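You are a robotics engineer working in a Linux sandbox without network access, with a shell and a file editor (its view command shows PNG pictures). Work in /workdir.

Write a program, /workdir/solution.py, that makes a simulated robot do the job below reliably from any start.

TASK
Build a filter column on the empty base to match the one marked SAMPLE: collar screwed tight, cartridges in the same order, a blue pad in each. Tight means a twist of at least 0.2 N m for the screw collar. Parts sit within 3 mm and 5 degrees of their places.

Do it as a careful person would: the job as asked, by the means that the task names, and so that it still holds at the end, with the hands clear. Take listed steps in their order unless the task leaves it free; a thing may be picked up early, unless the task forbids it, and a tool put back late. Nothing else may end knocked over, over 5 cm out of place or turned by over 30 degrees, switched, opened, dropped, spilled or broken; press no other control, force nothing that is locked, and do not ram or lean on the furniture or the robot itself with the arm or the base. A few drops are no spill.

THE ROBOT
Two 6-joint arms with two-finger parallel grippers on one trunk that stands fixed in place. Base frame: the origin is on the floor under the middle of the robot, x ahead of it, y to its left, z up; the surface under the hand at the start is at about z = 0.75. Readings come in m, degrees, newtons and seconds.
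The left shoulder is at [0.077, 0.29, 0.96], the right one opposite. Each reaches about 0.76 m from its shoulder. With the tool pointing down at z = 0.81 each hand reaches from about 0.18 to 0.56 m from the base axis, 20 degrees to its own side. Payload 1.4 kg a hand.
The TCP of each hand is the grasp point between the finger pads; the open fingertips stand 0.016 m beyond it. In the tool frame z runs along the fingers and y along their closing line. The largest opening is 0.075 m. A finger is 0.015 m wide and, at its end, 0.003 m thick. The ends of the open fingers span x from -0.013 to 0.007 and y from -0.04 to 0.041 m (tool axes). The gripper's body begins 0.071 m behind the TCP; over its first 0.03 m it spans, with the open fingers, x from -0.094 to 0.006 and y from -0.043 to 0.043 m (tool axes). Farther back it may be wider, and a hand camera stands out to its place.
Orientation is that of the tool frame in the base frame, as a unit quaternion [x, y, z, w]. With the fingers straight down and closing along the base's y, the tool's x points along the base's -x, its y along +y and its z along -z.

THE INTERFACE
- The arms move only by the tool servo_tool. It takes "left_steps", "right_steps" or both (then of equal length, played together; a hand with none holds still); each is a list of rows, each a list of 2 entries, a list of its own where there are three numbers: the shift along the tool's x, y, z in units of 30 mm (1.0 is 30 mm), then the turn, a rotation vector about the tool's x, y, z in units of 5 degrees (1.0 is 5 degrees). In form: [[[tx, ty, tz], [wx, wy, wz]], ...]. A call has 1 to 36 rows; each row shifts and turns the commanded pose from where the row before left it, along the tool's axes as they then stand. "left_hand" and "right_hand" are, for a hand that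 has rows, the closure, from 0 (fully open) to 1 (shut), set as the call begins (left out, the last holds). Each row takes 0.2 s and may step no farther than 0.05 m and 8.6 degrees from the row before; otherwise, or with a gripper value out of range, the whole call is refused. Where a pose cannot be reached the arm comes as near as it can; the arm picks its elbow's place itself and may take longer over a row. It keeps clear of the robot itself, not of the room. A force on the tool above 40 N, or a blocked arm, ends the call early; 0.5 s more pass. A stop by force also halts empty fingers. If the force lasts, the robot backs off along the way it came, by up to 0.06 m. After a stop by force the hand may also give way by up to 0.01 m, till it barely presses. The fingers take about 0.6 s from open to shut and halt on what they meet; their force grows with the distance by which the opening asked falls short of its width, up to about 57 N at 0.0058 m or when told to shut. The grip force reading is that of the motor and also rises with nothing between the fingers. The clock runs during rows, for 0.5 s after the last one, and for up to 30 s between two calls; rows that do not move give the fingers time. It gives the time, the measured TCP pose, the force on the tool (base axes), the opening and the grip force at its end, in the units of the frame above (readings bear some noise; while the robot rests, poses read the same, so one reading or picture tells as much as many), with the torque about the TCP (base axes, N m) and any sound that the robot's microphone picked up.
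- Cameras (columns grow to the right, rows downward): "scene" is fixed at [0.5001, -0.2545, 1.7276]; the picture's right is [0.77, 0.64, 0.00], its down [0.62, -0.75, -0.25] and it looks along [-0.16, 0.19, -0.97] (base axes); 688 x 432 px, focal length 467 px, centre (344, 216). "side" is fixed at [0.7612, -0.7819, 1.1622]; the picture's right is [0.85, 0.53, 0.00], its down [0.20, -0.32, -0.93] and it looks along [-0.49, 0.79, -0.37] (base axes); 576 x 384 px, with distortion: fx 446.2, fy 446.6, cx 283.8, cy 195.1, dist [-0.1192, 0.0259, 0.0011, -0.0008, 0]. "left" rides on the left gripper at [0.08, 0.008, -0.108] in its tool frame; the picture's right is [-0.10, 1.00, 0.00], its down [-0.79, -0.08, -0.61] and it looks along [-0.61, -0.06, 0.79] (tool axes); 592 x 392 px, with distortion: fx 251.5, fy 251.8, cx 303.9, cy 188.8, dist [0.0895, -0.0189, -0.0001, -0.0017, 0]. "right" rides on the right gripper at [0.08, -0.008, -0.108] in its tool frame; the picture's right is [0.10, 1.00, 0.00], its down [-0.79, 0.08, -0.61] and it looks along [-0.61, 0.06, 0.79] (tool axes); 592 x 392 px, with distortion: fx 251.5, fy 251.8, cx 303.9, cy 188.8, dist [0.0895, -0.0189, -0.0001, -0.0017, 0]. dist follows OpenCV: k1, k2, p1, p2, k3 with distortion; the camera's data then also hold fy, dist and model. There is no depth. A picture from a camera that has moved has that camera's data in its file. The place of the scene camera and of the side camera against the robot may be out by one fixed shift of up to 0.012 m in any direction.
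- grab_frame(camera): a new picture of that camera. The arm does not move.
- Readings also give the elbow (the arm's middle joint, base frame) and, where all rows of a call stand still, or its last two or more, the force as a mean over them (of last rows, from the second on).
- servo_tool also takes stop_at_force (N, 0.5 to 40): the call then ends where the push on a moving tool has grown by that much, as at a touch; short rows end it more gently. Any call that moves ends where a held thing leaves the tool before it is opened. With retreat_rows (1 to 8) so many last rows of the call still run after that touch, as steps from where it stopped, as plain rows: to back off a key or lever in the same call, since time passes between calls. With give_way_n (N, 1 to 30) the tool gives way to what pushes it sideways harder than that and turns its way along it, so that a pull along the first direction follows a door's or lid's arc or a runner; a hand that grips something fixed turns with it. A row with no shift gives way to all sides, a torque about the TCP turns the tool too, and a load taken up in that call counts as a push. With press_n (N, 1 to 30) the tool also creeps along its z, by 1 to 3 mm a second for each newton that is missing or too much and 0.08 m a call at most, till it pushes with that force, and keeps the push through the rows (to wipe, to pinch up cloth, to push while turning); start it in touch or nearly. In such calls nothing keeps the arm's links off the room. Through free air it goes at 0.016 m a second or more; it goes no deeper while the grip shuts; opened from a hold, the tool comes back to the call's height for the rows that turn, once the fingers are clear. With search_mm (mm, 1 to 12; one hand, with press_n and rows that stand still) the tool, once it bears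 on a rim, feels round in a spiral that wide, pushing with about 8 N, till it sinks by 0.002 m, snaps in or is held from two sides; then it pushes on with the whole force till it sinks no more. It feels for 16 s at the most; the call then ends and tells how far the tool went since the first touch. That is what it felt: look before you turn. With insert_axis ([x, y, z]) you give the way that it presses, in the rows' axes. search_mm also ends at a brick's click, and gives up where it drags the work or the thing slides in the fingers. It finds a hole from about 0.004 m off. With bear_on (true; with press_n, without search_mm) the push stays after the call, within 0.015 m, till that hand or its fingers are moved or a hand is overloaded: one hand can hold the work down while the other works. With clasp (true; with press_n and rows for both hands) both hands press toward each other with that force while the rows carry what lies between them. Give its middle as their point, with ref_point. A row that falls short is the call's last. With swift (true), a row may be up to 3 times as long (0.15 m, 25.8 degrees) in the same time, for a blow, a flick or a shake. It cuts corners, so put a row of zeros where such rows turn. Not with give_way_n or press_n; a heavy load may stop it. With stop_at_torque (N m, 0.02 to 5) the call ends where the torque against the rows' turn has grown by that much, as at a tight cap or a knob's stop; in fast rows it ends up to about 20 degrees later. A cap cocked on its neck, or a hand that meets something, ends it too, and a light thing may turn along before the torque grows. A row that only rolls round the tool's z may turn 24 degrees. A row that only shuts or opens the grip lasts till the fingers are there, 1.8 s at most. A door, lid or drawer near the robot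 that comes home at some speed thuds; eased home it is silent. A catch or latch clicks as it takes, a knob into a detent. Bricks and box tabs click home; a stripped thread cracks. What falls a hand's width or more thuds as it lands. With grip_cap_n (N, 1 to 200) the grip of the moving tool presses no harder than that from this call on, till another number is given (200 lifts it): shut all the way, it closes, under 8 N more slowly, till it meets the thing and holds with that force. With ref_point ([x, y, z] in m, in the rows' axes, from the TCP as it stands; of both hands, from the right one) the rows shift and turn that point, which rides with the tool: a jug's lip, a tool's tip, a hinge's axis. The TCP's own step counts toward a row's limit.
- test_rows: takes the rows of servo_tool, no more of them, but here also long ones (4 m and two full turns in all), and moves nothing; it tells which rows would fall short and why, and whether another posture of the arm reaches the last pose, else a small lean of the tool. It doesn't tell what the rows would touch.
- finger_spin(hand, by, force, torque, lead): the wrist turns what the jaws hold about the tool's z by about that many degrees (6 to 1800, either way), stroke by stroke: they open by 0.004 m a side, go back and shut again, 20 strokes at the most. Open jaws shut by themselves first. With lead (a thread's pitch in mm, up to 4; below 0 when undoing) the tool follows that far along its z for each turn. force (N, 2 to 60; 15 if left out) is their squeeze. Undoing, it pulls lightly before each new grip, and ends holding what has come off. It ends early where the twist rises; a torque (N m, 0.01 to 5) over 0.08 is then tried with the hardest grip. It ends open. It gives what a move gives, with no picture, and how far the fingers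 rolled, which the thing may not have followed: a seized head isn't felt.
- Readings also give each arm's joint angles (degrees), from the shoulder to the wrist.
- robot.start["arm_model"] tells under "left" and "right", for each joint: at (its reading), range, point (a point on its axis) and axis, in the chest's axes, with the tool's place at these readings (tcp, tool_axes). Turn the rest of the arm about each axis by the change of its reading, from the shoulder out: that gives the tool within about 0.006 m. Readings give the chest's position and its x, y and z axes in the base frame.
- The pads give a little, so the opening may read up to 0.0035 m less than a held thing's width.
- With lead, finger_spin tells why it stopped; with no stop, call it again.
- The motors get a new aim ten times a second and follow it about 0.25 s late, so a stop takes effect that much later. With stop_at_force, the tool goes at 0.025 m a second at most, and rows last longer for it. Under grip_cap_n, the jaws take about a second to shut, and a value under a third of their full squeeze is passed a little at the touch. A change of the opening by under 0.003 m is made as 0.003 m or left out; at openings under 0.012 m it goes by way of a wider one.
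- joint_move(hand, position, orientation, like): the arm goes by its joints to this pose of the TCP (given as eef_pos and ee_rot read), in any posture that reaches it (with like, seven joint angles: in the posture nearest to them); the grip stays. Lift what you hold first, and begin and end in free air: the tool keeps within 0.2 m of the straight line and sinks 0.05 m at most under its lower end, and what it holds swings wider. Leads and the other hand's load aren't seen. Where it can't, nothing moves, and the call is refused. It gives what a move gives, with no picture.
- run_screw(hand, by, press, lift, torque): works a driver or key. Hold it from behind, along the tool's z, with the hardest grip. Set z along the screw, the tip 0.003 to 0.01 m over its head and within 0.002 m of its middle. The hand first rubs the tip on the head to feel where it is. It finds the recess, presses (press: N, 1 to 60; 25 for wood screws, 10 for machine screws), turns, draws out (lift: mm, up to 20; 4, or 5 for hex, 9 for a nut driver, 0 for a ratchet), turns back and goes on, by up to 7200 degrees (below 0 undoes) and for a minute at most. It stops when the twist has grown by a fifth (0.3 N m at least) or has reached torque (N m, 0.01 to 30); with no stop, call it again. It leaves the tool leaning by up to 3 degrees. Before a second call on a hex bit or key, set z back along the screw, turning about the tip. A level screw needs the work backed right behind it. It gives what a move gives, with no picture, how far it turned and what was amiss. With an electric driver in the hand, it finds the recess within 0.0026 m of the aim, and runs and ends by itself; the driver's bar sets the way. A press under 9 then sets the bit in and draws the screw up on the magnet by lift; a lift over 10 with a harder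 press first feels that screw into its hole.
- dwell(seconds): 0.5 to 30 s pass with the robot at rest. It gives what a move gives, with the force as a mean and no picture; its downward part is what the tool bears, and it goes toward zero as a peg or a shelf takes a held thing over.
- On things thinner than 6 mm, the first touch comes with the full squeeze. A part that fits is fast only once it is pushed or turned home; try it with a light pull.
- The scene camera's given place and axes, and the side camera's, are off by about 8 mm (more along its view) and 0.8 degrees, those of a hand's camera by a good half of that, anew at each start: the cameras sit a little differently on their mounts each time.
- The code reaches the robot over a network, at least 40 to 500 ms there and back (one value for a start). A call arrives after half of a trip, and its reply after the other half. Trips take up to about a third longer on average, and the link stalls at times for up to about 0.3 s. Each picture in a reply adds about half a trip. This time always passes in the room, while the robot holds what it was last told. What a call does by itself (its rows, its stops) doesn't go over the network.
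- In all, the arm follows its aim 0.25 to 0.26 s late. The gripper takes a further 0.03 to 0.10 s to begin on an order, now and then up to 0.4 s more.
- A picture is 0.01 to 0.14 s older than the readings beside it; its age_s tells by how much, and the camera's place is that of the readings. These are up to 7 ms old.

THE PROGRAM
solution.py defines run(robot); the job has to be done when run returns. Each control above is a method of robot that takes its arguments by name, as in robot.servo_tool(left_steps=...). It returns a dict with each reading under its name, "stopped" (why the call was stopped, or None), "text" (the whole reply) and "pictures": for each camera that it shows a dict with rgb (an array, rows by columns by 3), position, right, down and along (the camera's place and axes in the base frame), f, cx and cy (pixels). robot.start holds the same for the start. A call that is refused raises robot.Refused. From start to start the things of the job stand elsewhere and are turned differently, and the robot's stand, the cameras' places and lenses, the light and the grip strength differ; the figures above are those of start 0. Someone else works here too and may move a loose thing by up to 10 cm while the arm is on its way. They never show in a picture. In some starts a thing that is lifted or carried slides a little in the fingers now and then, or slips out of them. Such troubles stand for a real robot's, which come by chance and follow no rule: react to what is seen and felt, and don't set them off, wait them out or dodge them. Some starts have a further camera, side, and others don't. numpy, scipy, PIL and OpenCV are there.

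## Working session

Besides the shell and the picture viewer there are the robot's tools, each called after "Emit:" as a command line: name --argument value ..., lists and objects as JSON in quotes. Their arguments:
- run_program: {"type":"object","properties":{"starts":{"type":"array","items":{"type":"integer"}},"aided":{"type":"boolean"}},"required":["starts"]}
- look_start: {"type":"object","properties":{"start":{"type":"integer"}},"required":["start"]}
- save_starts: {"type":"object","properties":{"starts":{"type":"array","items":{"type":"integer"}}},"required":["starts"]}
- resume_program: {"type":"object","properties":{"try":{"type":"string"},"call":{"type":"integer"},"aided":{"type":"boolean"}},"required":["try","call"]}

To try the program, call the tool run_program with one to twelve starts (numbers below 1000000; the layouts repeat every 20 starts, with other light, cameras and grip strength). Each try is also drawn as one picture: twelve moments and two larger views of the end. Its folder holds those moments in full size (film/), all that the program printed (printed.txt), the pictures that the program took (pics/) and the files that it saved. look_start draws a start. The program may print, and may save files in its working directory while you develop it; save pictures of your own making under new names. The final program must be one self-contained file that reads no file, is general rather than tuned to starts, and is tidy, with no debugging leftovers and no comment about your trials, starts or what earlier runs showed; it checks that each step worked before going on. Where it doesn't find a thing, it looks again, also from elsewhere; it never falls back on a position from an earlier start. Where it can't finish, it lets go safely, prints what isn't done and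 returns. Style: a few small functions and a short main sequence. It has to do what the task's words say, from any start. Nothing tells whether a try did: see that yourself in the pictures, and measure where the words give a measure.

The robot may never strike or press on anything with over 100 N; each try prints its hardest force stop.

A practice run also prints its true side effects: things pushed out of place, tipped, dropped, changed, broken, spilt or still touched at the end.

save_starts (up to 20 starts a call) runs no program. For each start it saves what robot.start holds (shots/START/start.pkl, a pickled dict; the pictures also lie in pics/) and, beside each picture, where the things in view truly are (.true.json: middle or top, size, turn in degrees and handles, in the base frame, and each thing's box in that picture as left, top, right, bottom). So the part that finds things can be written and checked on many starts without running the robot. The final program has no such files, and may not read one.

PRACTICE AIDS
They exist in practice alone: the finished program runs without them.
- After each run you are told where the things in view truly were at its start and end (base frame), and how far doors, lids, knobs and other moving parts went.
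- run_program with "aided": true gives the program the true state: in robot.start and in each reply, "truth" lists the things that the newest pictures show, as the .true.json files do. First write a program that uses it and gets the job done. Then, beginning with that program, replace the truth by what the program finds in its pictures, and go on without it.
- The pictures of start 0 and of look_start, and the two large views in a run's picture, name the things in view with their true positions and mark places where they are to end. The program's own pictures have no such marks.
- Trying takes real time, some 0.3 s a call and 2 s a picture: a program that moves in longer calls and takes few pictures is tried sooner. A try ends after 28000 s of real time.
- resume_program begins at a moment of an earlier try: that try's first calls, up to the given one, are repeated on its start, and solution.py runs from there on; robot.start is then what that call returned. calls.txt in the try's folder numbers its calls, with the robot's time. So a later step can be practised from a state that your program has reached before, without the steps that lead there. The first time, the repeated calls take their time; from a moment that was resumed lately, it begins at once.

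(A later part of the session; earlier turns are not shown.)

```bash
cd /workdir/dev; ls -la; wc -l *.py; cat mk.sh; cat core.py
```

```text
total 256
drwxr-xr-x 3 agent agent  4096 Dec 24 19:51 .
drwxr-xr-x 8 agent agent  4096 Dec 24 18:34 ..
-rw-r--r-- 1 agent agent  6307 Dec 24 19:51 act.py
-rw-r--r-- 1 agent agent   509 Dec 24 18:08 an1.py
-rw-r--r-- 1 agent agent  1060 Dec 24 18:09 an2.py
-rw-r--r-- 1 agent agent  2290 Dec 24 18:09 an3.py
-rw-r--r-- 1 agent agent  2369 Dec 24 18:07 cloth0.py
-rw-r--r-- 1 agent agent  3249 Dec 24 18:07 cloth1.py
-rw-r--r-- 1 agent agent 26213 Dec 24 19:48 core.py
-rw-r--r-- 1 agent agent   738 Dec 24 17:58 e1.py
-rw-r--r-- 1 agent agent  1625 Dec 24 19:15 e10.py
-rw-r--r-- 1 agent agent  1012 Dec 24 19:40 e11.py
-rw-r--r-- 1 agent agent   620 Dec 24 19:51 e12.py
-rw-r--r-- 1 agent agent  1145 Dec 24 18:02 e2.py
-rw-r--r-- 1 agent agent  3432 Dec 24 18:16 e3.py
-rw-r--r-- 1 agent agent  2545 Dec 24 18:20 e4.py
-rw-r--r-- 1 agent agent  2820 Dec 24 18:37 e6.py
-rw-r--r-- 1 agent agent  3955 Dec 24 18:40 e7.py
-rw-r--r-- 1 agent agent  2061 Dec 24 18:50 e8.py
-rw-r--r-- 1 agent agent  3597 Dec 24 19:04 e9.py
-rw-r--r-- 1 agent agent  6292 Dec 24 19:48 find.py
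-rw-r--r-- 1 agent agent  7145 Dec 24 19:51 fit.py
-rw-r--r-- 1 agent agent  1932 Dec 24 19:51 harness.py
-rw-r--r-- 1 agent agent  1093 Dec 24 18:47 joints.py
-rw-r--r-- 1 agent agent  4150 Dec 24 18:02 lib0.py
-rw-r--r-- 1 agent agent  1525 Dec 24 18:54 meas.py
-rwxr-xr-x 1 agent agent   257 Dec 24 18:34 mk.sh
-rw-r--r-- 1 agent agent   825 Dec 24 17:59 mont.py
drwxr-xr-x 2 agent agent  4096 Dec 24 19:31 old
-rw-r--r-- 1 agent agent  7637 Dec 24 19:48 plan.py
-rw-r--r-- 1 agent agent  1260 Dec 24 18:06 plot.py
-rw-r--r-- 1 agent agent   561 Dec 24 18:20 replay.py
-rw-r--r-- 1 agent agent  2567 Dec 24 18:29 ringmap.py
-rw-r--r-- 1 agent agent   638 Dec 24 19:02 t1.py
-rw-r--r-- 1 agent agent   970 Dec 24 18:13 t_core.py
-rw-r--r-- 1 agent agent  1184 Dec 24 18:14 t_core2.py
-rw-r--r-- 1 agent agent   897 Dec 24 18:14 t_core3.py
-rw-r--r-- 1 agent agent   459 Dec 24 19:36 t_crop.py
-rw-r--r-- 1 agent agent   376 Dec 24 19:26 t_dims.py
-rw-r--r-- 1 agent agent  1493 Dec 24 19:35 t_find.py
-rw-r--r-- 1 agent agent  1407 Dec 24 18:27 t_fit.py
-rw-r--r-- 1 agent agent   634 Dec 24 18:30 t_grip.py
-rw-r--r-- 1 agent agent   651 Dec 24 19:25 t_h.py
-rw-r--r-- 1 agent agent  1392 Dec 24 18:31 t_mount.py
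-rw-r--r-- 1 agent agent  1455 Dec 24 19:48 t_plan.py
-rw-r--r-- 1 agent agent   722 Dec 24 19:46 t_pulse.py
-rw-r--r-- 1 agent agent  1217 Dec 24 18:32 t_reach.py
-rw-r--r-- 1 agent agent   462 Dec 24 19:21 t_rect.py
-rw-r--r-- 1 agent agent    88 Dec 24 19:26 t_rim.py
-rw-r--r-- 1 agent agent  1035 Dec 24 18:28 t_ring.py
-rw-r--r-- 1 agent agent   891 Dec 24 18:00 vis0.py
-rw-r--r-- 1 agent agent  6167 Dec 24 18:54 x0.py
   141 act.py
     6 an1.py
    24 an2.py
    31 an3.py
    42 cloth0.py
    62 cloth1.py
   528 core.py
    12 e1.py
    20 e10.py
    15 e11.py
     9 e12.py
    24 e2.py
    43 e3.py
    35 e4.py
    37 e6.py
    52 e7.py
    28 e8.py
    48 e9.py
   111 find.py
   132 fit.py
    34 harness.py
    23 joints.py
    78 lib0.py
    23 meas.py
    15 mont.py
   134 plan.py
    20 plot.py
    16 replay.py
    38 ringmap.py
     7 t1.py
    18 t_core.py
    24 t_core2.py
    14 t_core3.py
     7 t_crop.py
     6 t_dims.py
    30 t_find.py
    20 t_fit.py
    12 t_grip.py
    10 t_h.py
    29 t_mount.py
    22 t_plan.py
    12 t_pulse.py
    18 t_reach.py
    10 t_rect.py
     4 t_rim.py
    14 t_ring.py
    17 vis0.py
    83 x0.py
  2138 total
#!/bin/bash
# mk.sh files... : joins dev files into solution.py
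cd /workdir/dev; cat "$@" | grep -v -E '^from (core|fit|plan|act|find|job) import' > ../solution.py
[ -n "$RES" ] && echo "RESUME=($RES)" >> ../solution.py
python3 -m py_compile ../solution.py
import cv2
import numpy as np
from scipy.spatial import cKDTree
from scipy.spatial.transform import Rotation

TABLE = 0.75
HANDS = ("right", "left")
UP = np.array([0.0, 0.0, 1.0])
STILL = [[0, 0, 0], [0, 0, 0]]


class Trouble(Exception):
    """A step that could not be done."""


# ---------------------------------------------------------------- geometry

def turn(vector):
    return Rotation.from_rotvec(vector).as_matrix()


def turn_of(matrix):
    return Rotation.from_matrix(matrix.reshape(-1, 3, 3)).as_rotvec().reshape(matrix.shape[:-1])


def pose(rotation=np.eye(3), position=(0, 0, 0)):
    T = np.eye(4)
    T[:3, :3], T[:3, 3] = rotation, position
    return T


def apply(T, points):
    return points @ np.swapaxes(T[..., :3, :3], -1, -2) + (T[:3, 3] if T.ndim == 2 else T[..., None, :3, 3])


def nudged(T, change):
    """T shifted by change[:3] and turned about its own origin by change[3:], in base axes."""
    return pose(turn(change[3:]) @ T[:3, :3], T[:3, 3] + change[:3])


def raised(T, height):
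    return pose(T[:3, :3], T[:3, 3] + height * UP)


def offset(T, start):
    """The change that takes start to T."""
    relative = T[..., :3, :3] @ np.swapaxes(start[..., :3, :3], -1, -2)
    return np.concatenate([T[..., :3, 3] - start[..., :3, 3], turn_of(relative)], -1)


def cross_matrix(v):
    return np.cross(np.eye(3), v[..., None, :])


def tool_axes(yaw, pitch):
    """Fingers down, leaning by pitch toward the heading yaw (degrees); they close level."""
    return turn(np.radians([0, 0, yaw])) @ turn(np.radians([0, -pitch, 0])) @ np.diag([-1.0, 1.0, -1.0])


def peak_shift(before, at, after):
    return 0.5 * (after - before) / np.maximum(2 * at - after - before, 1e-9)


# ---------------------------------------------------------------- pictures

class View:
    """A picture and the pose of its camera (x right, y down, z along)."""

    def __init__(self, picture):
        self.rgb = np.ascontiguousarray(picture["rgb"])
        axes = np.array([picture["right"], picture["down"], picture["along"]]).T
        self.given = self.T = pose(Rotation.from_matrix(axes).as_matrix(), picture["position"])
        self.f = np.array([picture["f"], picture.get("fy", picture["f"])], float)
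        self.centre = np.array([picture["cx"], picture["cy"]], float)
        self.dist = np.array(picture.get("dist", np.zeros(5)), float)
        self.edges, self.shown, self.corners = {}, np.ones(self.rgb.shape[:2], np.float32), None

    def hide(self, points):
        """Leaves out the part of the picture that the hull of these points covers."""
        cv2.fillConvexPoly(self.shown, cv2.convexHull(self.project(points).round().astype(np.int32)), 0)

    def project(self, points):
        """Pixels of points; those behind or far beside the camera land outside the picture."""
        local = (points - self.T[:3, 3]) @ self.T[:3, :3]
        x, y = (np.clip(local[..., i] / np.maximum(local[..., 2], 1e-4), -1.4, 1.4) for i in (0, 1))
        k1, k2, p1, p2, k3 = self.dist
        r2 = x * x + y * y
        gain = 1 + r2 * (k1 + r2 * (k2 + r2 * k3))
        bent = [x * gain + 2 * p1 * x * y + p2 * (r2 + 2 * x * x), y * gain + p1 * (r2 + 2 * y * y) + 2 * p2 * x * y]
        return np.stack(bent, -1) * self.f + self.centre

    def rays(self, pixels):
        normal = ((pixels - self.centre) / self.f).reshape(-1, 1, 2)
        straight = cv2.undistortPointsIter(normal, np.eye(3), self.dist, None, None, (3, 20, 1e-7))[:, 0]
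        return np.c_[straight, np.ones(len(straight))]

    def inside(self, pixels, margin=1):
        return ((pixels > margin) & (pixels < np.array(self.rgb.shape[1::-1]) - 1 - margin)).all(-1)


def sample(image, pixels):
    flat = pixels.reshape(-1, pixels.shape[-2], 2).astype(np.float32)
    parts = [cv2.remap(image, flat[i:i + 30000], None, cv2.INTER_LINEAR) for i in range(0, len(flat), 30000)]
    return np.concatenate(parts).reshape(pixels.shape[:-1] + image.shape[2:])


def on_table(T, rays, height=TABLE):
    way = rays @ T[:3, :3].T
    return T[:3, 3] + way * ((height - T[2, 3]) / np.minimum(way[:, 2:], -1e-3))


def from_above(view, reach, step):
    """A grid of points on the table around the camera, their colours in the view, and which of them it shows."""
    low = np.maximum(view.T[:2, 3] - reach, [0.2, -0.9])
    high = np.maximum(np.minimum(view.T[:2, 3] + reach, [1.1, 0.6]), low + 0.05)
    x, y = np.meshgrid(np.arange(low[0], high[0], step), np.arange(low[1], high[1], step), indexing="ij")
    points = np.stack([x, y, np.full_like(x, TABLE)], -1)
    pixels = view.project(points)
    return points, sample(view.rgb.astype(np.float32), pixels), view.inside(pixels)


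def cloth_corners(view, reach):
    """Rays to the points where the triangles of the table cloth meet."""
    step = 0.0012
    points, colours, seen = from_above(view, reach, step)
    x, y, grey = points[..., 0], points[..., 1], cv2.cvtColor(colours, cv2.COLOR_RGB2GRAY)
    seen = cv2.erode(seen.astype(np.uint8), np.ones((15, 15)), borderValue=0) > 0
    u, v = np.mgrid[-11:12, -11:12]
    ring = (u * u + v * v) * np.exp(-(u * u + v * v) / 28.0)
    ring, angle = ring / ring.sum(), 3 * np.arctan2(u, v)
    mean, square, cos, sin = (cv2.filter2D(image, -1, kernel) for image, kernel in (
        (grey, ring), (grey * grey, ring), (grey, ring * np.cos(angle)), (grey, ring * np.sin(angle))))
    score = 2 * (cos ** 2 + sin ** 2) / (np.maximum(square - mean ** 2, 0) + 25)
    i, j = np.nonzero(seen & (score > 0.6) & (score == cv2.dilate(score, np.ones((9, 9)))))
    if not len(i):
        return np.zeros((0, 3))
    points = np.c_[x[i, j] + step * peak_shift(score[i - 1, j], score[i, j], score[i + 1, j]),
                   y[i, j] + step * peak_shift(score[i, j - 1], score[i, j], score[i, j + 1]), np.full(len(i), TABLE)]
    local = apply(np.linalg.inv(view.T), points)
    return local / local[:, 2:]


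def corner_errors(T, rays, points):
    """Misfit of rays and table points in units of its noise, and its derivatives by the camera's pose."""
    way = points - T[:3, 3]
    local = way @ T[:3, :3]
    normal = local[:, :2] / local[:, 2:]
    slope = np.concatenate([np.tile(np.eye(2), (len(way), 1, 1)), -normal[..., None]], 2) / local[:, 2, None, None]
    slope = slope @ T[:3, :3].T
    noise = 0.0003 ** 2 * slope[..., :2] @ np.swapaxes(slope[..., :2], 1, 2) + 0.0006 ** 2 * np.eye(2)
    whiten = np.linalg.inv(np.linalg.cholesky(noise))
    error = (whiten @ (normal - rays[:, :2])[..., None])[..., 0]
    return error, whiten @ np.concatenate([-slope, slope @ cross_matrix(way)], 2)


def softened(error, slope):
    """Errors and derivatives as flat least squares terms, with little weight on outliers."""
    weight = 1 / np.sqrt(1 + (error ** 2).sum(1) / 4)
    return (error * weight[:, None]).ravel(), (slope * weight[:, None, None]).reshape(-1, slope.shape[-1])


def match_corners(guess, spread, rays, corners):
    """Pairs rays with the map's corners. The cloth repeats, but its waviness tells the repeats apart."""
    tree, prior, hits = cKDTree(corners), np.linalg.inv(spread), on_table(guess, rays)
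    company = (np.minimum(cKDTree(hits).query_ball_point(hits, 0.045, return_length=True), 7)
               + 0.6 * np.minimum(tree.query_ball_point(hits, 0.06, return_length=True), 14))
    seed = np.argmin(np.linalg.norm(hits - guess[:3, 3], axis=1) - 0.03 * company)
    order = np.argsort(np.linalg.norm(hits - hits[seed], axis=1))
    vague = np.sqrt(np.diag(spread)[:3].max()) > 0.004 or np.sqrt(np.diag(spread)[3:].max()) > 0.015

    def improved(T, i, j, soft=True):
        for _ in range(2):
            error, slope = corner_errors(T, rays[i], corners[j])
            error, slope = softened(error, slope) if soft else (error.ravel(), slope.reshape(-1, 6))
            T = nudged(T, -np.linalg.solve(slope.T @ slope + prior, slope.T @ error + prior @ offset(T, guess)))
        return T

    found = []
    for start in tree.query_ball_point(hits[seed], 0.07) if vague else [None]:
        T = guess if start is None else improved(guess, [seed], [start], soft=False)
        for count in (5, 9, 16, 30, 60, 120, 999, 999):
            distance, j = tree.query(on_table(T, rays[order[:count]]))
            i, j = order[:count][distance < 0.008], j[distance < 0.008]
            T = improved(T, i, j) if len(i) > 1 else T
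        if len(i) >= 10:
            found.append((np.exp(-(corner_errors(T, rays[i], corners[j])[0] ** 2).sum(1) / 4).sum(), T, i, j))
    if not found:
        return None
    score, T, i, j = max(found, key=lambda entry: entry[0])
    rivals = [other[0] for other in found if np.linalg.norm(other[1][:3, 3] - T[:3, 3]) > 0.01]
    return (T, i, j) if score > max(0.55 * len(i), 1.35 * max(rivals, default=0)) else None


class Calibration:
    """A Kalman filter over the errors of the scene camera and of both arms, fed by sights of the cloth."""

    SLACK = np.array([0.0005] * 3 + [0.0015] * 3)
    DOUBT = np.diag([0.01] * 3 + [0.04] * 3) ** 2

    def __init__(self):
        arm = np.r_[np.radians([0.6, 0.8, 0.8, 2.5, 2.5, 2.5]),            # joint zeros
                    [0.002] * 3, np.radians([1.0, 1.0, 0.3]),               # the arm's foot
                    np.radians([0.0, 0.1, 0.1, 0.5, 0.5, 0.5]) + 1e-6,      # sag for each N m
                    np.radians([0.15] * 6),                                 # play
                    [0.004] * 3, np.radians([0.5] * 3)]                     # camera mount
        self.x = np.zeros(66)
        self.spread = np.diag(np.r_[[0.012] * 3, np.radians([1.0] * 3), arm, arm] ** 2)
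        self.slot = {"right": slice(6, 36), "left": slice(36, 66)}
        self.scene = self.rays = None

    def map_from(self, scene):
        self.scene, self.rays = scene, scene.corners

    def scene_pose(self, change=0):
        return nudged(self.scene.given, self.x[:6] + change)

    def absorb(self, design, error, gate=np.inf):
        """The update for whitened errors that change with x by design, unless they are beyond belief."""
        weight = np.linalg.inv(design @ self.spread @ design.T + np.eye(len(error)))
        self.surprise = error @ weight @ error
        if error @ weight @ error > gate:
            return False
        gain = self.spread @ design.T @ weight
        self.x -= gain @ error
        self.spread = self.spread - gain @ design @ self.spread
        self.spread = (self.spread + self.spread.T) / 2
        return True

    def fix_map(self):
        self.absorb(np.eye(6, 66) * 1e5, np.zeros(6))

    def refit(self, view):
        """Sets an earlier view right on the map as it is now."""
        match = match_corners(view.T, self.DOUBT, view.corners, on_table(self.scene_pose(), self.rays))
        view.T = match[0] if match else view.T

    def locate(self, arm, view):
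        """Sets the true pose of a hand camera's view and learns from it. False if the cloth did not tell."""
        view.T, by_arm = arm.camera_pose(view)
        design = np.zeros((12, 66))
        design[:6, self.slot[arm.name]], design[6:, :6] = by_arm, np.eye(6)
        slack = np.diag(self.SLACK ** 2)
        rays = view.corners = cloth_corners(view, min(0.7, 4 * (view.T[2, 3] - TABLE)))
        corners = on_table(self.scene_pose(), self.rays)
        spread = design[:6] @ self.spread @ design[:6].T + 4 * slack + self.spread[:6, :6]
        if len(rays) < 10:
            return False
        match = match_corners(view.T, spread, rays, corners) or match_corners(view.T, spread + self.DOUBT, rays, corners)
        if match is None:
            return False
        T, i, j = match
        error, slope = corner_errors(T, rays[i], corners[j])
        moves = np.stack([on_table(self.scene_pose(1e-4 * e), self.rays[j]) - corners[j] for e in np.eye(6)], -1) / 1e-4
        error, slope = softened(error, np.concatenate([slope, -slope[..., :3] @ moves], 2))
        basis, slope = np.linalg.qr(slope)
        error = basis.T @ error - slope[:, :6] @ offset(T, view.T)
        whiten = np.linalg.inv(np.linalg.cholesky(np.eye(12) + slope[:, :6] @ slack @ slope[:, :6].T))
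        before = self.x.copy()
        if not self.absorb(whiten @ slope @ design, whiten @ error, gate=60):
            view.T = T
            return True
        change = design @ (self.x - before)
        rest = -slack @ slope[:, :6].T @ whiten.T @ whiten @ (error + slope @ change)
        view.T = nudged(view.T, change[:6] + rest)
        return True


# ---------------------------------------------------------------- arms

class Arm:
    """One arm. Joint vectors q are true angles; `aim` and `reading` are angles as the motors count them."""

    JOINTS = [0, 1, 3, 4, 5, 6]
    FRICTION = np.radians([0.3, 1.3, 1.1, 0.8, 0.55, 0.55])
    STIFFNESS = np.array([80, 80, 80, 10, 10, 10])
    DEAD = np.radians([1.1, 0.8, 0.75])

    def __init__(self, robot, name, calibration):
        self.robot, self.name, self.calibration = robot, name, calibration
        start, model = robot.start, robot.start["arm_model"][name]
        chest = pose(Rotation.from_matrix(np.array(start["chest axes"]).T).as_matrix(), start["chest position"])
        self.axes = np.array(model["axis"])[self.JOINTS] @ chest[:3, :3].T
        self.axes /= np.linalg.norm(self.axes, axis=1, keepdims=True)
        self.points = apply(chest, np.array(model["point"])[self.JOINTS])
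        self.home = np.radians(model["at"])[self.JOINTS]
        self.limits = np.radians(model["range"])[self.JOINTS].T
        self.tool = chest @ pose(Rotation.from_matrix(np.array(model["tool_axes"]).T).as_matrix(), model["tcp"])
        self.reading = self.aim = self.home
        self.strain, self.rest = np.zeros(6), np.eye(4)
        self.held = self.hold = None
        self.take(start)
        self.mount = np.linalg.inv(self.tool) @ View(start["pictures"][name]).given

    # kinematics

    def forward(self, q):
        """The tool's pose, its Jacobian and a point on each joint's axis."""
        T, axes, points = np.broadcast_to(np.eye(4), q.shape[:-1] + (4, 4)), [], []
        for i, (axis, point) in enumerate(zip(self.axes, self.points)):
            axes.append(T[..., :3, :3] @ axis)
            points.append(T[..., :3, :3] @ point + T[..., :3, 3])
            twist, angle = np.zeros((4, 4)), (q[..., i] - self.home[i])[..., None, None]
            twist[:3, :3], twist[:3, 3] = cross_matrix(axis), np.cross(point, axis)
            T = T @ (np.eye(4) + np.sin(angle) * twist + (1 - np.cos(angle)) * twist @ twist)
        T, axes, points = T @ self.tool, np.stack(axes, -2), np.stack(points, -2)
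        jacobian = np.concatenate([np.cross(axes, T[..., None, :3, 3] - points), axes], -1)
        return T, np.swapaxes(jacobian, -1, -2), points

    def inverse(self, T, q):
        """Joint angles for the poses T, and whether they reach them."""
        q, weight = np.broadcast_to(q, T.shape[:-2] + (6,)), np.array([1, 1, 1, 0.2, 0.2, 0.2])
        for _ in range(20):
            reached, jacobian, _ = self.forward(q)
            error, jacobian = offset(T, reached) * weight, jacobian * weight[:, None]
            if np.abs(error).max() < 1e-6:
                break
            across = np.swapaxes(jacobian, -1, -2)
            step = np.linalg.solve(across @ jacobian + 1e-5 * np.eye(6), across @ error[..., None])[..., 0]
            q = np.clip(q + step / np.maximum(1, np.abs(step).max(-1, keepdims=True) / 0.4), *self.limits)
        return q, np.abs(error).max(-1) < 2e-4

    # the calibrated model

    @property
    def errors(self):
        return self.calibration.x[self.calibration.slot[self.name]].reshape(5, 6)

    def foot(self):
        return self.rest @ nudged(pose(position=self.points[0]), self.errors[1]) @ pose(position=-self.points[0])

    def weight_torque(self, q):
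        T, jacobian, p = self.forward(q)
        masses = ((1.4, (p[..., 1, :] + p[..., 2, :]) / 2, 2), (1.0, (p[..., 2, :] + p[..., 3, :]) / 2, 3),
                  (0.7, p[..., 4, :], 4), (0.9, (T @ [-0.044, 0, -0.11, 1])[..., :3], 6))
        axes = np.swapaxes(jacobian[..., 3:, :], -1, -2)
        return sum((np.cross(at[..., None, :] - p, -9.81 * kg * UP) * axes).sum(-1) * (np.arange(6) < carriers)
                   for kg, at, carriers in masses)

    def bend(self, q, drive):
        """True angles less read ones; drive is the way each joint was last pushed."""
        return self.errors[0] + self.errors[2] * self.weight_torque(q) + self.errors[3] * drive

    @property
    def drive(self):
        return np.tanh(2 * (self.aim - self.reading) / self.FRICTION)

    @property
    def q(self):
        return self.reading + self.bend(self.reading, self.drive)

    def pose_at(self, q):
        return self.foot() @ self.forward(q)[0]

    def joints_for(self, T, q=None):
        if q is None:
            wrist = (T @ [-0.044, 0, -0.22, 1])[..., :3] - self.points[0]
            q = np.zeros(T.shape[:-2] + (6,)) + np.radians([0, -10, 80, 50, 90, 0])
            q[..., 0] = np.arctan2(wrist[..., 1], wrist[..., 0]) * np.sign(self.axes[0, 2])
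        return self.inverse(np.linalg.inv(self.foot()) @ T, q)

    @property
    def T(self):
        return self.pose_at(self.q)

    @property
    def lens(self):
        """The camera's true pose in the tool frame."""
        return nudged(self.mount, self.errors[4])

    def camera_pose(self, view):
        """The expected pose of the camera that took the view, and its derivatives by this arm's errors."""
        reading = self.inverse(view.given @ np.linalg.inv(self.mount), self.reading)[0]
        tool, jacobian, _ = self.forward(reading + self.bend(reading, self.drive))
        T = self.foot() @ tool @ self.lens

        def lever(origin):
            return np.block([[np.eye(3), cross_matrix(origin - T[:3, 3])], [np.zeros((3, 3)), np.eye(3)]])

        joints = lever((self.foot() @ tool)[:3, 3]) @ np.kron(np.eye(2), self.foot()[:3, :3]) @ jacobian
        return T, np.hstack([joints, lever(self.points[0]), joints * self.weight_torque(reading), joints * self.drive,
                             np.kron(np.eye(2), (self.foot() @ tool)[:3, :3])])

    # the controls

    def take(self, reply):
        self.reply = reply
        T = pose(Rotation.from_quat(reply[self.name + "_ee_rot"]).as_matrix(), reply[self.name + "_eef_pos"])
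        angles = np.radians(reply[self.name + "_joint angles"])[self.JOINTS]
        reached, slope, _ = self.forward(angles)
        weight = np.array([20, 20, 20, 1, 1, 1])
        self.reading = angles + np.linalg.solve(slope.T * weight @ slope + np.eye(6), slope.T * weight @ offset(T, reached))
        self.gap = reply[self.name + "_finger_gap"]

    def rows(self, aims):
        T = self.forward(np.vstack([self.aim, aims]))[0]
        steps = np.linalg.inv(T[:-1]) @ T[1:]
        return np.stack([steps[:, :3, 3] / 0.03, np.degrees(turn_of(steps[:, :3, :3])) / 5], 1).tolist()

    def send(self, aims, opening=None, **options):
        """Plays motor aims as rows; returns why it stopped early, if it did."""
        if opening is not None:
            options[self.name + "_hand"] = float(np.clip(1 - opening / 0.075, 0, 1))
        for first in range(0, len(aims), 36):
            part = np.asarray(aims[first:first + 36])
            self.take(self.robot.servo_tool(**{self.name + "_steps": self.rows(part)}, **options))
            self.aim = part[-1]
            if self.reply["stopped"]:
                self.aim, self.strain = self.reading, np.zeros(6)
                return self.reply["stopped"]
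        return None

    def insist(self, aims, opening=None, **options):
        stopped = self.send(aims, opening, **options)
        if stopped:
            raise Trouble(f"the {self.name} arm was stopped: {stopped}")

    def aims_for(self, path, share=0.7):
        """Motor aims for a path of true angles: each joint is led by as much as its friction holds it back."""
        path, lead, aims = np.asarray(path), self.aim - self.strain - self.reading, []
        lead = np.clip(lead, -1.5 * self.FRICTION, 1.5 * self.FRICTION)
        for step in np.diff(np.vstack([self.q, path]), axis=0):
            lead = np.where(np.abs(step) > np.radians(0.04), np.sign(step) * np.maximum(
                share * self.FRICTION, np.sign(step) * lead), lead)
            aims.append(lead)
        aims = np.array(aims)
        return path - self.bend(path, np.tanh(2 * aims / self.FRICTION)) + aims

    def sweep(self, goal, start=None, pace=1.0):
        """A path that is straight in joint space, easing in and out."""
        start = self.q if start is None else start
        T = self.forward(np.linspace(start, goal, 9))[0]
        steps = offset(T[1:], T[:-1])
        length = 8 * max(np.linalg.norm(steps[:, :3], axis=1).max() / 0.04, np.linalg.norm(steps[:, 3:], axis=1).max() / 0.1)
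        share = np.linspace(0, 1, int(1.5 * length / pace) + 3)[1:, None]
        return start + (goal - start) * share ** 2 * (3 - 2 * share)

    def line(self, T, step=0.01, start=None):
        """A path that takes the tool straight to T."""
        start = self.q if start is None else start
        here = self.pose_at(start)
        change = offset(T, here)
        count = int(max(np.linalg.norm(change[:3]) / step, np.linalg.norm(change[3:]) / (4 * step))) + 1
        path, reached = self.joints_for(np.array([nudged(here, change * k / count) for k in range(1, count + 1)]), start)
        if not reached.all():
            raise Trouble(f"the {self.name} arm cannot reach there")
        return path

    def follow(self, path, opening=None):
        self.insist(self.aims_for(path), opening)

    def jacobian_at(self, point, q):
        """How a point of the tool and the tool's turn follow the joints."""
        T, jacobian, _ = self.forward(q)
        lever = cross_matrix(T[..., :3, :3] @ point)
        return np.concatenate([jacobian[..., :3, :] - lever @ jacobian[..., 3:, :], jacobian[..., 3:, :]], -2)

    def wrist_step(self, T, point):
        """The wrist's share of the way that takes a point of the tool to where it is at T; the shoulder does the rest."""
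        error = np.r_[apply(T, point) - apply(self.T, point), offset(T, self.T)[3:]]
        slope = self.jacobian_at(point, self.q)[:, [1, 3, 4, 5]]
        weight, cost = 1 / np.array([0.0002] * 3 + [0.03] * 3), 1 / np.radians([90, 3, 2, 1])
        step = np.linalg.solve(slope.T * weight ** 2 @ slope + np.diag(cost ** 2), slope.T * weight ** 2 @ error)
        return step[1:], np.linalg.norm(error[:2] - slope[:2, 0] * error[2] / slope[2, 0])

    def kick(self, step, boost):
        """Turns the wrist joints by a small step. A brief overshoot of the aim does that without their sticking and jumping."""
        size = np.abs(step)
        kick = np.sign(step) * np.minimum(self.DEAD + boost + np.minimum(2 * size, size + 0.02), 0.07) * (size > 0.001)
        rest = np.r_[self.reading[0], self.aim[1], self.reading[2:]]
        self.insist([rest + np.r_[0, 0, 0, kick], rest + np.r_[0, 0, 0, step]])

    def lift(self, height, point):
        """Raises or lowers the shoulder's aim by that much at the point, and lets the other joints rest."""
        step = height / self.jacobian_at(point, self.q)[2, 1]
        way, aim = np.sign(step), self.reading.copy()
        aim[1] += step + way * max(way * (self.aim[1] - aim[1]), 0.5 * self.FRICTION[1])
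        self.insist(np.linspace(self.aim, aim, 3 + int(abs(height) / 0.004))[1:])

    def descend(self, T, point, depth=0.0, slack=0.0005, touch=0.002):
        """Takes a point of the tool down to where it is at T, and on by depth, or till it bears on something.

        Above the height touch the wrist keeps it within slack of its way. Returns how high over its place it ends.
        """
        def height(q=None):
            return (apply(self.pose_at(self.q if q is None else q), point) - apply(T, point))[2]

        kicks, boost, free, gliding = 0, np.zeros(3), self.q, self.FRICTION[1]
        for _ in range(60):
            before, (step, miss) = self.q, self.wrist_step(T, point)
            if height() > touch and miss > slack * (1 + kicks / 10):
                self.kick(step, boost)
                boost = np.where((np.abs(step) > 0.002) & ((self.q - before)[3:] * step < 0.3 * step ** 2), boost + 0.004, 0.5 * boost)
                kicks, free = kicks + 1, self.q
                continue
            given_way = height() - height(np.r_[free[0], before[1], free[2:]])
            straining = self.aim[1] - self.reading[1] - gliding
            note('   d', round(height() * 1000, 1), round(miss * 1000, 1), round(given_way * 1000, 1), np.degrees(self.aim - self.reading)[1].round(2), kicks)  # dbg
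            if height() < 0.0007 - depth or height() < 0.003 and (given_way > 0.002 or straining > np.radians(1.1)):
                break
            self.lift(-np.clip(0.6 * (height() + depth), 0.0015, 0.0025 if height() < 0.008 else 0.004), point)
            if self.q[1] - before[1] > 0.003:
                gliding = self.aim[1] - self.reading[1]
            free = self.q if height() > 0.003 else free
        return height()

    def press(self, path, point, force, share=0.8):
        """Follows a path while a point of the tool comes to bear down with force."""
        aims = self.aims_for(path, share)
        strain = -force * self.jacobian_at(point, np.asarray(path))[:, 2] / self.STIFFNESS
        ramp = np.minimum(np.arange(1, len(aims) + 1) / 4, 1)[:, None]
        strain = ramp * strain + (1 - ramp) * self.strain
        self.strain = strain[-1]
        self.insist(aims + strain)

    def relax(self):
        self.strain = np.zeros(6)
        self.insist(np.linspace(self.aim, self.reading, 3 + int(np.abs(self.aim - self.reading).max() / 0.04))[1:])

    def grip(self, opening, squeeze=60):
        self.send([self.aim] * (6 if squeeze < 8 else 3), opening, grip_cap_n=squeeze)

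    def look(self):
        view = View(self.robot.grab_frame(camera=self.name)["pictures"][self.name])
        self.rest = np.eye(4)
        view.located = self.calibration.locate(self, view)
        self.rest = view.T @ np.linalg.inv(self.camera_pose(view)[0])
        view.tool = view.T @ np.linalg.inv(self.lens)
        return view
```

```bash
cd /workdir/dev; cat fit.py find.py
```

```text
from core import *

# ---------------------------------------------------------------- the round parts

class Kind:
    """The shape and colour of a round part. Lengths are in mm from the middle of its underside.

    solids: the cylinders (radius, top) that cover it.
    rings: its circular edges (radius, height, the side that shows: 1 near, -1 far, 0 both).
    walls: its straight flanks (radius, height, radius, height).
    face, tint: a circle (radius, height) on it, and the least and most brightness and blueness there.
    grip: width, height of the fingertips, length of finger that overlaps, squeeze (N).
    sink: how deep it enters the part below.
    """

    def __init__(self, name, solids, rings, walls, face, tint, grip=None, sink=0):
        self.name, self.rings, self.walls, self.face, self.tint = name, rings, walls, face, tint
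        self.pattern = 9 if tint[1][0] > 0 else 0.4
        self.solids, self.sink = np.array(solids) / 1000, sink / 1000
        self.radius, self.height = self.solids.max(0)
        if grip:
            self.width, self.tips, self.overlap = np.array(grip[:3]) / 1000
            self.squeeze = grip[3]


BLUE, WHITE = ((0.2, 0.9), (0.2, 0.7)), ((0.75, 2.0), (-0.07, 0.09))
COLLAR = Kind("collar", [(29, 14), (21, 22)],
              [(20.7, 21.7, 0), (18.3, 21.4, -1), (28.6, 13.8, 0), (29, 1, 1), (11.5, 14, 1), (11.5, 11, -1), (21, 14, 1), (18.2, 14, -1)],
              [(29, 1, 29, 13)], (25, 14), BLUE, (58, 3, 6, 50), 6)
CARTRIDGE = Kind("cartridge", [(21, 44)],
                 [(20.7, 43.6, 0), (18.8, 43.6, 0), (21, 13.7, 1), (20.7, 8, 1), (17.8, 0.3, 1), (16.8, 26, -1)],
                 [(21, 9, 21, 43)], (5, 26), ((0.0, 1.2), (-0.16, 0.07)), (42, 16, 12, 40), 8)
PAD = Kind("pad", [(17.5, 8)], [(17.5, 8, 0), (17.5, 0, 1)], [(17.5, 1, 17.5, 7)], (10, 8), ((0.45, 1.2), (0.1, 0.42)), (35, 2.5, 3, 5), 18)
HOPPER = Kind("hopper", [(29, 38)], [(28.8, 37.7, 0), (27, 37.7, 0), (17.8, 0.3, 1)],
              [(29, 26, 29, 37), (20.7, 9, 28.5, 23.5)], (23, 36), ((0.1, 0.9), (0.2, 0.7)), (58, 21, 9, 25), 8)
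COVER = Kind("cover", [(29, 9), (8, 24)], [(28.8, 8.5, -1), (29, 6, 1), (7.3, 23.8, 0), (7.5, 9, 1)],
             [(7.5, 10, 7.5, 23)], (17, 9), WHITE, (15, 12, 6, 30), 6)
STACK = [(COLLAR, 46), (CARTRIDGE, 60), (CARTRIDGE, 96), (CARTRIDGE, 132), (CARTRIDGE, 168), (HOPPER, 204), (COVER, 236)]


def column_of(count):
    """The base with the lowest count parts of the stack on it."""
    solids, rings, walls = [(52, 10), (26, 56)], [(50.7, 10, 0), (51.8, 8.5, 1), (52, 1.5, 1), (25.3, 10, 0)], [(25.4, 12, 25.4, 46)]
    if not count:
        rings += [(26, 49, 1), (26, 53, 1), (25, 56.3, -1)]
    for level, (kind, z) in enumerate(STACK[:count], 1):
        solids += [(1000 * radius, 1000 * top + z) for radius, top in kind.solids]
        rings += [(r, h + z, side if level == count else 1) for r, h, side in kind.rings if level == count or r > 20]
        walls += [(r0, z0 + z, r1, z1 + z) for r0, z0, r1, z1 in kind.walls]
    return Kind("column", solids, rings, walls, (39, 10), ((0.3, 1.6), (-0.08, 0.12)), sink=0)


SAMPLE = column_of(len(STACK))
SAMPLE.solids[0] = 0.056, 0.045


class Thing:
    def __init__(self, kind, position):
        self.kind, self.T = kind, pose(position=position)
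        self.colour, self.score, self.seen_from, self.doubts = None, 0, np.inf, 0

    @property
    def found(self):
        return np.isfinite(self.position).all()

    @property
    def position(self):
        return self.T[:3, 3]


def circle(radius, height, count=12):
    angle = np.arange(count) * 2 * np.pi / count
    return np.c_[radius * np.cos(angle), radius * np.sin(angle), np.full(count, height)]


def outline(kind, eye):
    """Points on the outline of a part as seen from eye, and the outline's direction there, in the part's frame."""
    points, along = [], []
    for radius, height, side in kind.rings:
        out = circle(1, 0, int(3 * radius))
        out = out[side * (out @ eye - radius / 1000) >= 0]
        points.append((out * radius + height * UP) / 1000)
        along.append(np.cross(UP, out))
    for r0, z0, r1, z1 in kind.walls:
        spread = np.arccos(np.clip((r0 + (1000 * eye[2] - z0) * (r1 - r0) / (z1 - z0)) / (1000 * np.hypot(*eye[:2])), -1, 1))
        for angle in np.arctan2(eye[1], eye[0]) + np.array([-spread, spread]):
            out = np.array([np.cos(angle), np.sin(angle), 0])
            ends = (out * r0 + z0 * UP) / 1000, (out * r1 + z1 * UP) / 1000
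            points.append(np.linspace(*ends, int((z1 - z0) / 2) + 1))
            along.append(np.tile(ends[1] - ends[0], (len(points[-1]), 1)))
    along = np.vstack(along)
    return np.vstack(points), along / np.linalg.norm(along, axis=1, keepdims=True)


def edge_field(rgb, blur):
    """How clearly an edge runs through each pixel, as a vector at twice the angle of its normal."""
    image = cv2.GaussianBlur(np.log(rgb.astype(np.float32) + 20), (0, 0), blur)
    grey = image.mean(2, keepdims=True)
    field = 0
    for channels, floor in ((grey, 0.02), (image - grey, 0.015)):
        gx, gy = (cv2.Scharr(channels, -1, *d, scale=1 / 32).reshape(channels.shape) for d in ((1, 0), (0, 1)))
        xx, yy, xy = (gx * gx).sum(2), (gy * gy).sum(2), (gx * gy).sum(2)
        field = field + np.dstack([xx - yy, 2 * xy]) / (cv2.GaussianBlur(xx + yy, (0, 0), 2.5 * blur) + (floor / blur) ** 2)[..., None]
    return field


def outline_scores(view, kind, T, changes, blur):
    """How well the picture's edges follow the part's outline, for each small change of its pose T."""
    if blur not in view.edges:
        view.edges[blur] = edge_field(view.rgb, blur)
    points, along = outline(kind, apply(np.linalg.inv(T), view.T[:3, 3]))
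    points, along = points @ T[:3, :3].T, along @ T[:3, :3].T
    way = view.project(T[:3, 3] + points + 0.001 * along) - view.project(T[:3, 3] + points)
    double = 2 * np.arctan2(way[:, 1], way[:, 0])
    moved = T[:3, 3] + changes[:, None, :3] + points @ np.swapaxes(turn(changes[:, 3:]), 1, 2)
    pixels = view.project(moved)
    field, shown = sample(view.edges[blur], pixels), sample(view.shown, pixels)
    return -(shown * (field[..., 0] * np.cos(double) + field[..., 1] * np.sin(double))).sum(1) / np.maximum(shown.sum(1), 0.5 * len(points))


def fit_outline(views, kind, T, spread, pull=0.0):
    """The pose near T whose outline fits the views best, and its score. The rows of spread span the freedom."""
    random, spread = np.random.default_rng(0), np.asarray(spread)
    best, shape = np.zeros(len(spread)), np.eye(len(spread))
    for count, blur in [(1500, 1.6), (400, 1.6)] + [(250, 0.8)] * 6:
        tries = np.vstack([best, best + random.normal(size=(count, len(best))) @ shape.T])
        score = np.mean([outline_scores(view, kind, nudged(T, best @ spread), (tries - best) @ spread, blur) for view in views], 0)
        order = np.argsort(pull * (tries ** 2).sum(1) - score)[:12]
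        best, value = tries[order[0]], score[order[0]]
        near = tries[order] - best
        shape = np.linalg.cholesky(near.T @ near / 12 + 0.04 * shape @ shape.T)
    return nudged(T, best @ spread), value
from fit import *

# ---------------------------------------------------------------- finding things

GRID = 0.002
FLOOR = np.eye(6)[:2]
BANDS = {"green": (0.4, -0.03, 0.5), "yellow": (0.7, -0.33, 0.17), "white": (0.9, 0.0, 0.0), "black": (0.17, 0.0, 0.0)}


def tint_of(colours):
    """Brightness, blueness and greenness of colours that are given as shares of white."""
    r, g, b = np.moveaxis(colours, -1, 0)
    return np.stack([(r + g + b) / 3, (b - r) / (r + g + b + 0.2), (2 * g - r - b) / (r + g + b + 0.2)], -1)


def around(image, radius, width=None):
    """The mean of a map over a disc, or over a ring of that width, about each of its points."""
    size = int(radius / GRID) + 3
    distance = GRID * np.hypot(*np.mgrid[-size:size + 1, -size:size + 1])
    kernel = (distance <= radius) if width is None else (np.abs(distance - radius) <= width / 2)
    return cv2.filter2D(image.astype(np.float32), -1, kernel / kernel.sum())


class Chart:
    """A view laid flat on the table: where it shows the cloth, and its colours against the cloth's white."""

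    def __init__(self, view):
        self.view, self.eye = view, view.T[:3, 3]
        self.points, colours, self.seen = from_above(view, min(1.0, 2.6 * (self.eye[2] - TABLE)), GRID)
        self.seen &= sample(view.shown, view.project(self.points)) > 0.9
        marks = np.zeros(self.seen.shape)
        marks[self.cells(on_table(view.T, view.corners))] = 1
        self.cloth = around(marks, 0.018) > 1e-4
        colours = cv2.GaussianBlur(colours, (0, 0), 1.0)
        grey = colours.mean(2)
        mean = around(grey, 0.009)
        spread = np.sqrt(np.maximum(around(grey * grey, 0.009) - mean ** 2, 0))
        near = around(marks, 0.012) > 1e-4
        self.white = self.spread_out(colours, near & (grey > mean + 0.8 * spread))
        self.pattern = spread / (self.spread_out(spread[..., None], near)[..., 0] + 1)
        self.tint = tint_of(colours / (self.white + 1))

    @staticmethod
    def spread_out(values, known):
        weighted = np.dstack([values * known[..., None], known]).astype(np.float32)
        weighted = cv2.blur(cv2.blur(weighted, (35, 35)), (35, 35)) + 0.01 * weighted.mean((0, 1)) + 1e-9
        return weighted[..., :-1] / weighted[..., -1:]

    def cells(self, points):
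        """Where points appear in the chart, held within its border."""
        flat = self.eye + (points - self.eye) * (self.eye[2] - TABLE) / np.maximum(self.eye[2] - points[..., 2:], 1e-3)
        index = np.clip((flat - self.points[0, 0])[..., :2] / GRID, 0, np.array(self.seen.shape) - 1).round().astype(int)
        return index[..., 0], index[..., 1]

    def blot(self, thing):
        """Leaves out what a thing covers."""
        for radius, top in thing.kind.solids:
            corners = apply(thing.T, np.vstack([circle(radius + 0.003, z) for z in (max(top - 0.05, 0), top)]))
            hull = cv2.convexHull(np.stack(self.cells(corners)[::-1], -1).astype(np.int32))
            self.seen &= cv2.fillConvexPoly(np.ones(self.seen.shape, np.uint8), hull, 0) > 0

    def bare(self, thing):
        """Whether plain cloth shows where the thing should be."""
        cells = self.cells(thing.position + circle(0.004, min(thing.kind.height, 0.026), 4))
        within = all(0 < index.min() and index.max() < size - 1 for index, size in zip(cells, self.seen.shape))
        return within and self.seen[cells].all() and self.cloth[cells].all() and self.pattern[cells].min() > 0.75

    def candidates(self, kind):
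        """Places on the table where a part of this kind would match the colours, each with its outline's score."""
        radius, height = np.array(kind.face) / 1000
        if self.eye[2] < TABLE + height + 0.04:
            return []
        scale = (self.eye[2] - TABLE) / (self.eye[2] - TABLE - height)
        low, high = np.array(kind.tint).T
        match = self.seen & ((self.tint[..., :2] > low) & (self.tint[..., :2] < high)).all(2)
        match &= (self.pattern < kind.pattern) & (self.tint[..., 2] < 0.1)
        good = around(match, radius * scale, 0.004) > (0.35 if kind.name == "column" else 0.75)
        good &= around(match, (kind.radius + 0.012) * scale, 0.004) < 0.3
        places = self.eye + (self.points[good] - self.eye) / scale - height * UP
        places = places[places[:, 0] < 0.78]
        places = places[around(self.cloth, kind.radius + 0.025, 0.02)[self.cells(places)] > 0.3]
        found = []
        tiles = (places[:, :2] // 0.05) @ [1, 1000]
        for tile in np.unique(tiles):
            here = places[tiles == tile]
            changes = np.c_[here - here.mean(0), np.zeros((len(here), 3))]
            scores = outline_scores(self.view, kind, pose(position=here.mean(0)), changes, 0.8 if self.eye[2] > 1.4 else 1.6)
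            found.append((scores.max(), Thing(kind, here[scores.argmax()])))
        return found

    def detect(self, kinds, least):
        found = []
        for score, thing in sorted(sum(map(self.candidates, kinds), []), key=lambda entry: -entry[0]):
            apart = all(np.linalg.norm(thing.position - other.position) > 0.9 * (thing.kind.radius + other.kind.radius) for other in found)
            if score > least and apart:
                thing.score, thing.seen_from = score, np.linalg.norm(thing.position - self.eye)
                found.append(thing)
        return found

    def band(self, position):
        """The colour of the band of the cartridge there, or None if the view does not tell."""
        toward = self.eye - position
        out = circle(1, 0, 60)
        facing = 0.021 * out[out @ toward > 0.65 * np.hypot(*toward[:2])]
        pixels = self.view.project(position + np.vstack([facing + z * UP for z in (0.0095, 0.011, 0.0125)]))
        if np.linalg.norm(toward) > 0.36 or toward[2] > 2.2 * np.hypot(*toward[:2]) or sample(self.view.shown, pixels).mean() < 0.9:
            return None
        tint = tint_of(np.median(sample(self.view.rgb, pixels), 0) / self.white[self.cells(np.r_[position[:2], TABLE])])
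        (best, colour), (second, _) = sorted((np.linalg.norm((tint - known) * [0.6, 1, 1]), name) for name, known in BANDS.items())[:2]
        note('   band', position, tint, colour, round(best, 2), round(second, 2))  # dbg
        return colour if best < 0.6 * second else None
```

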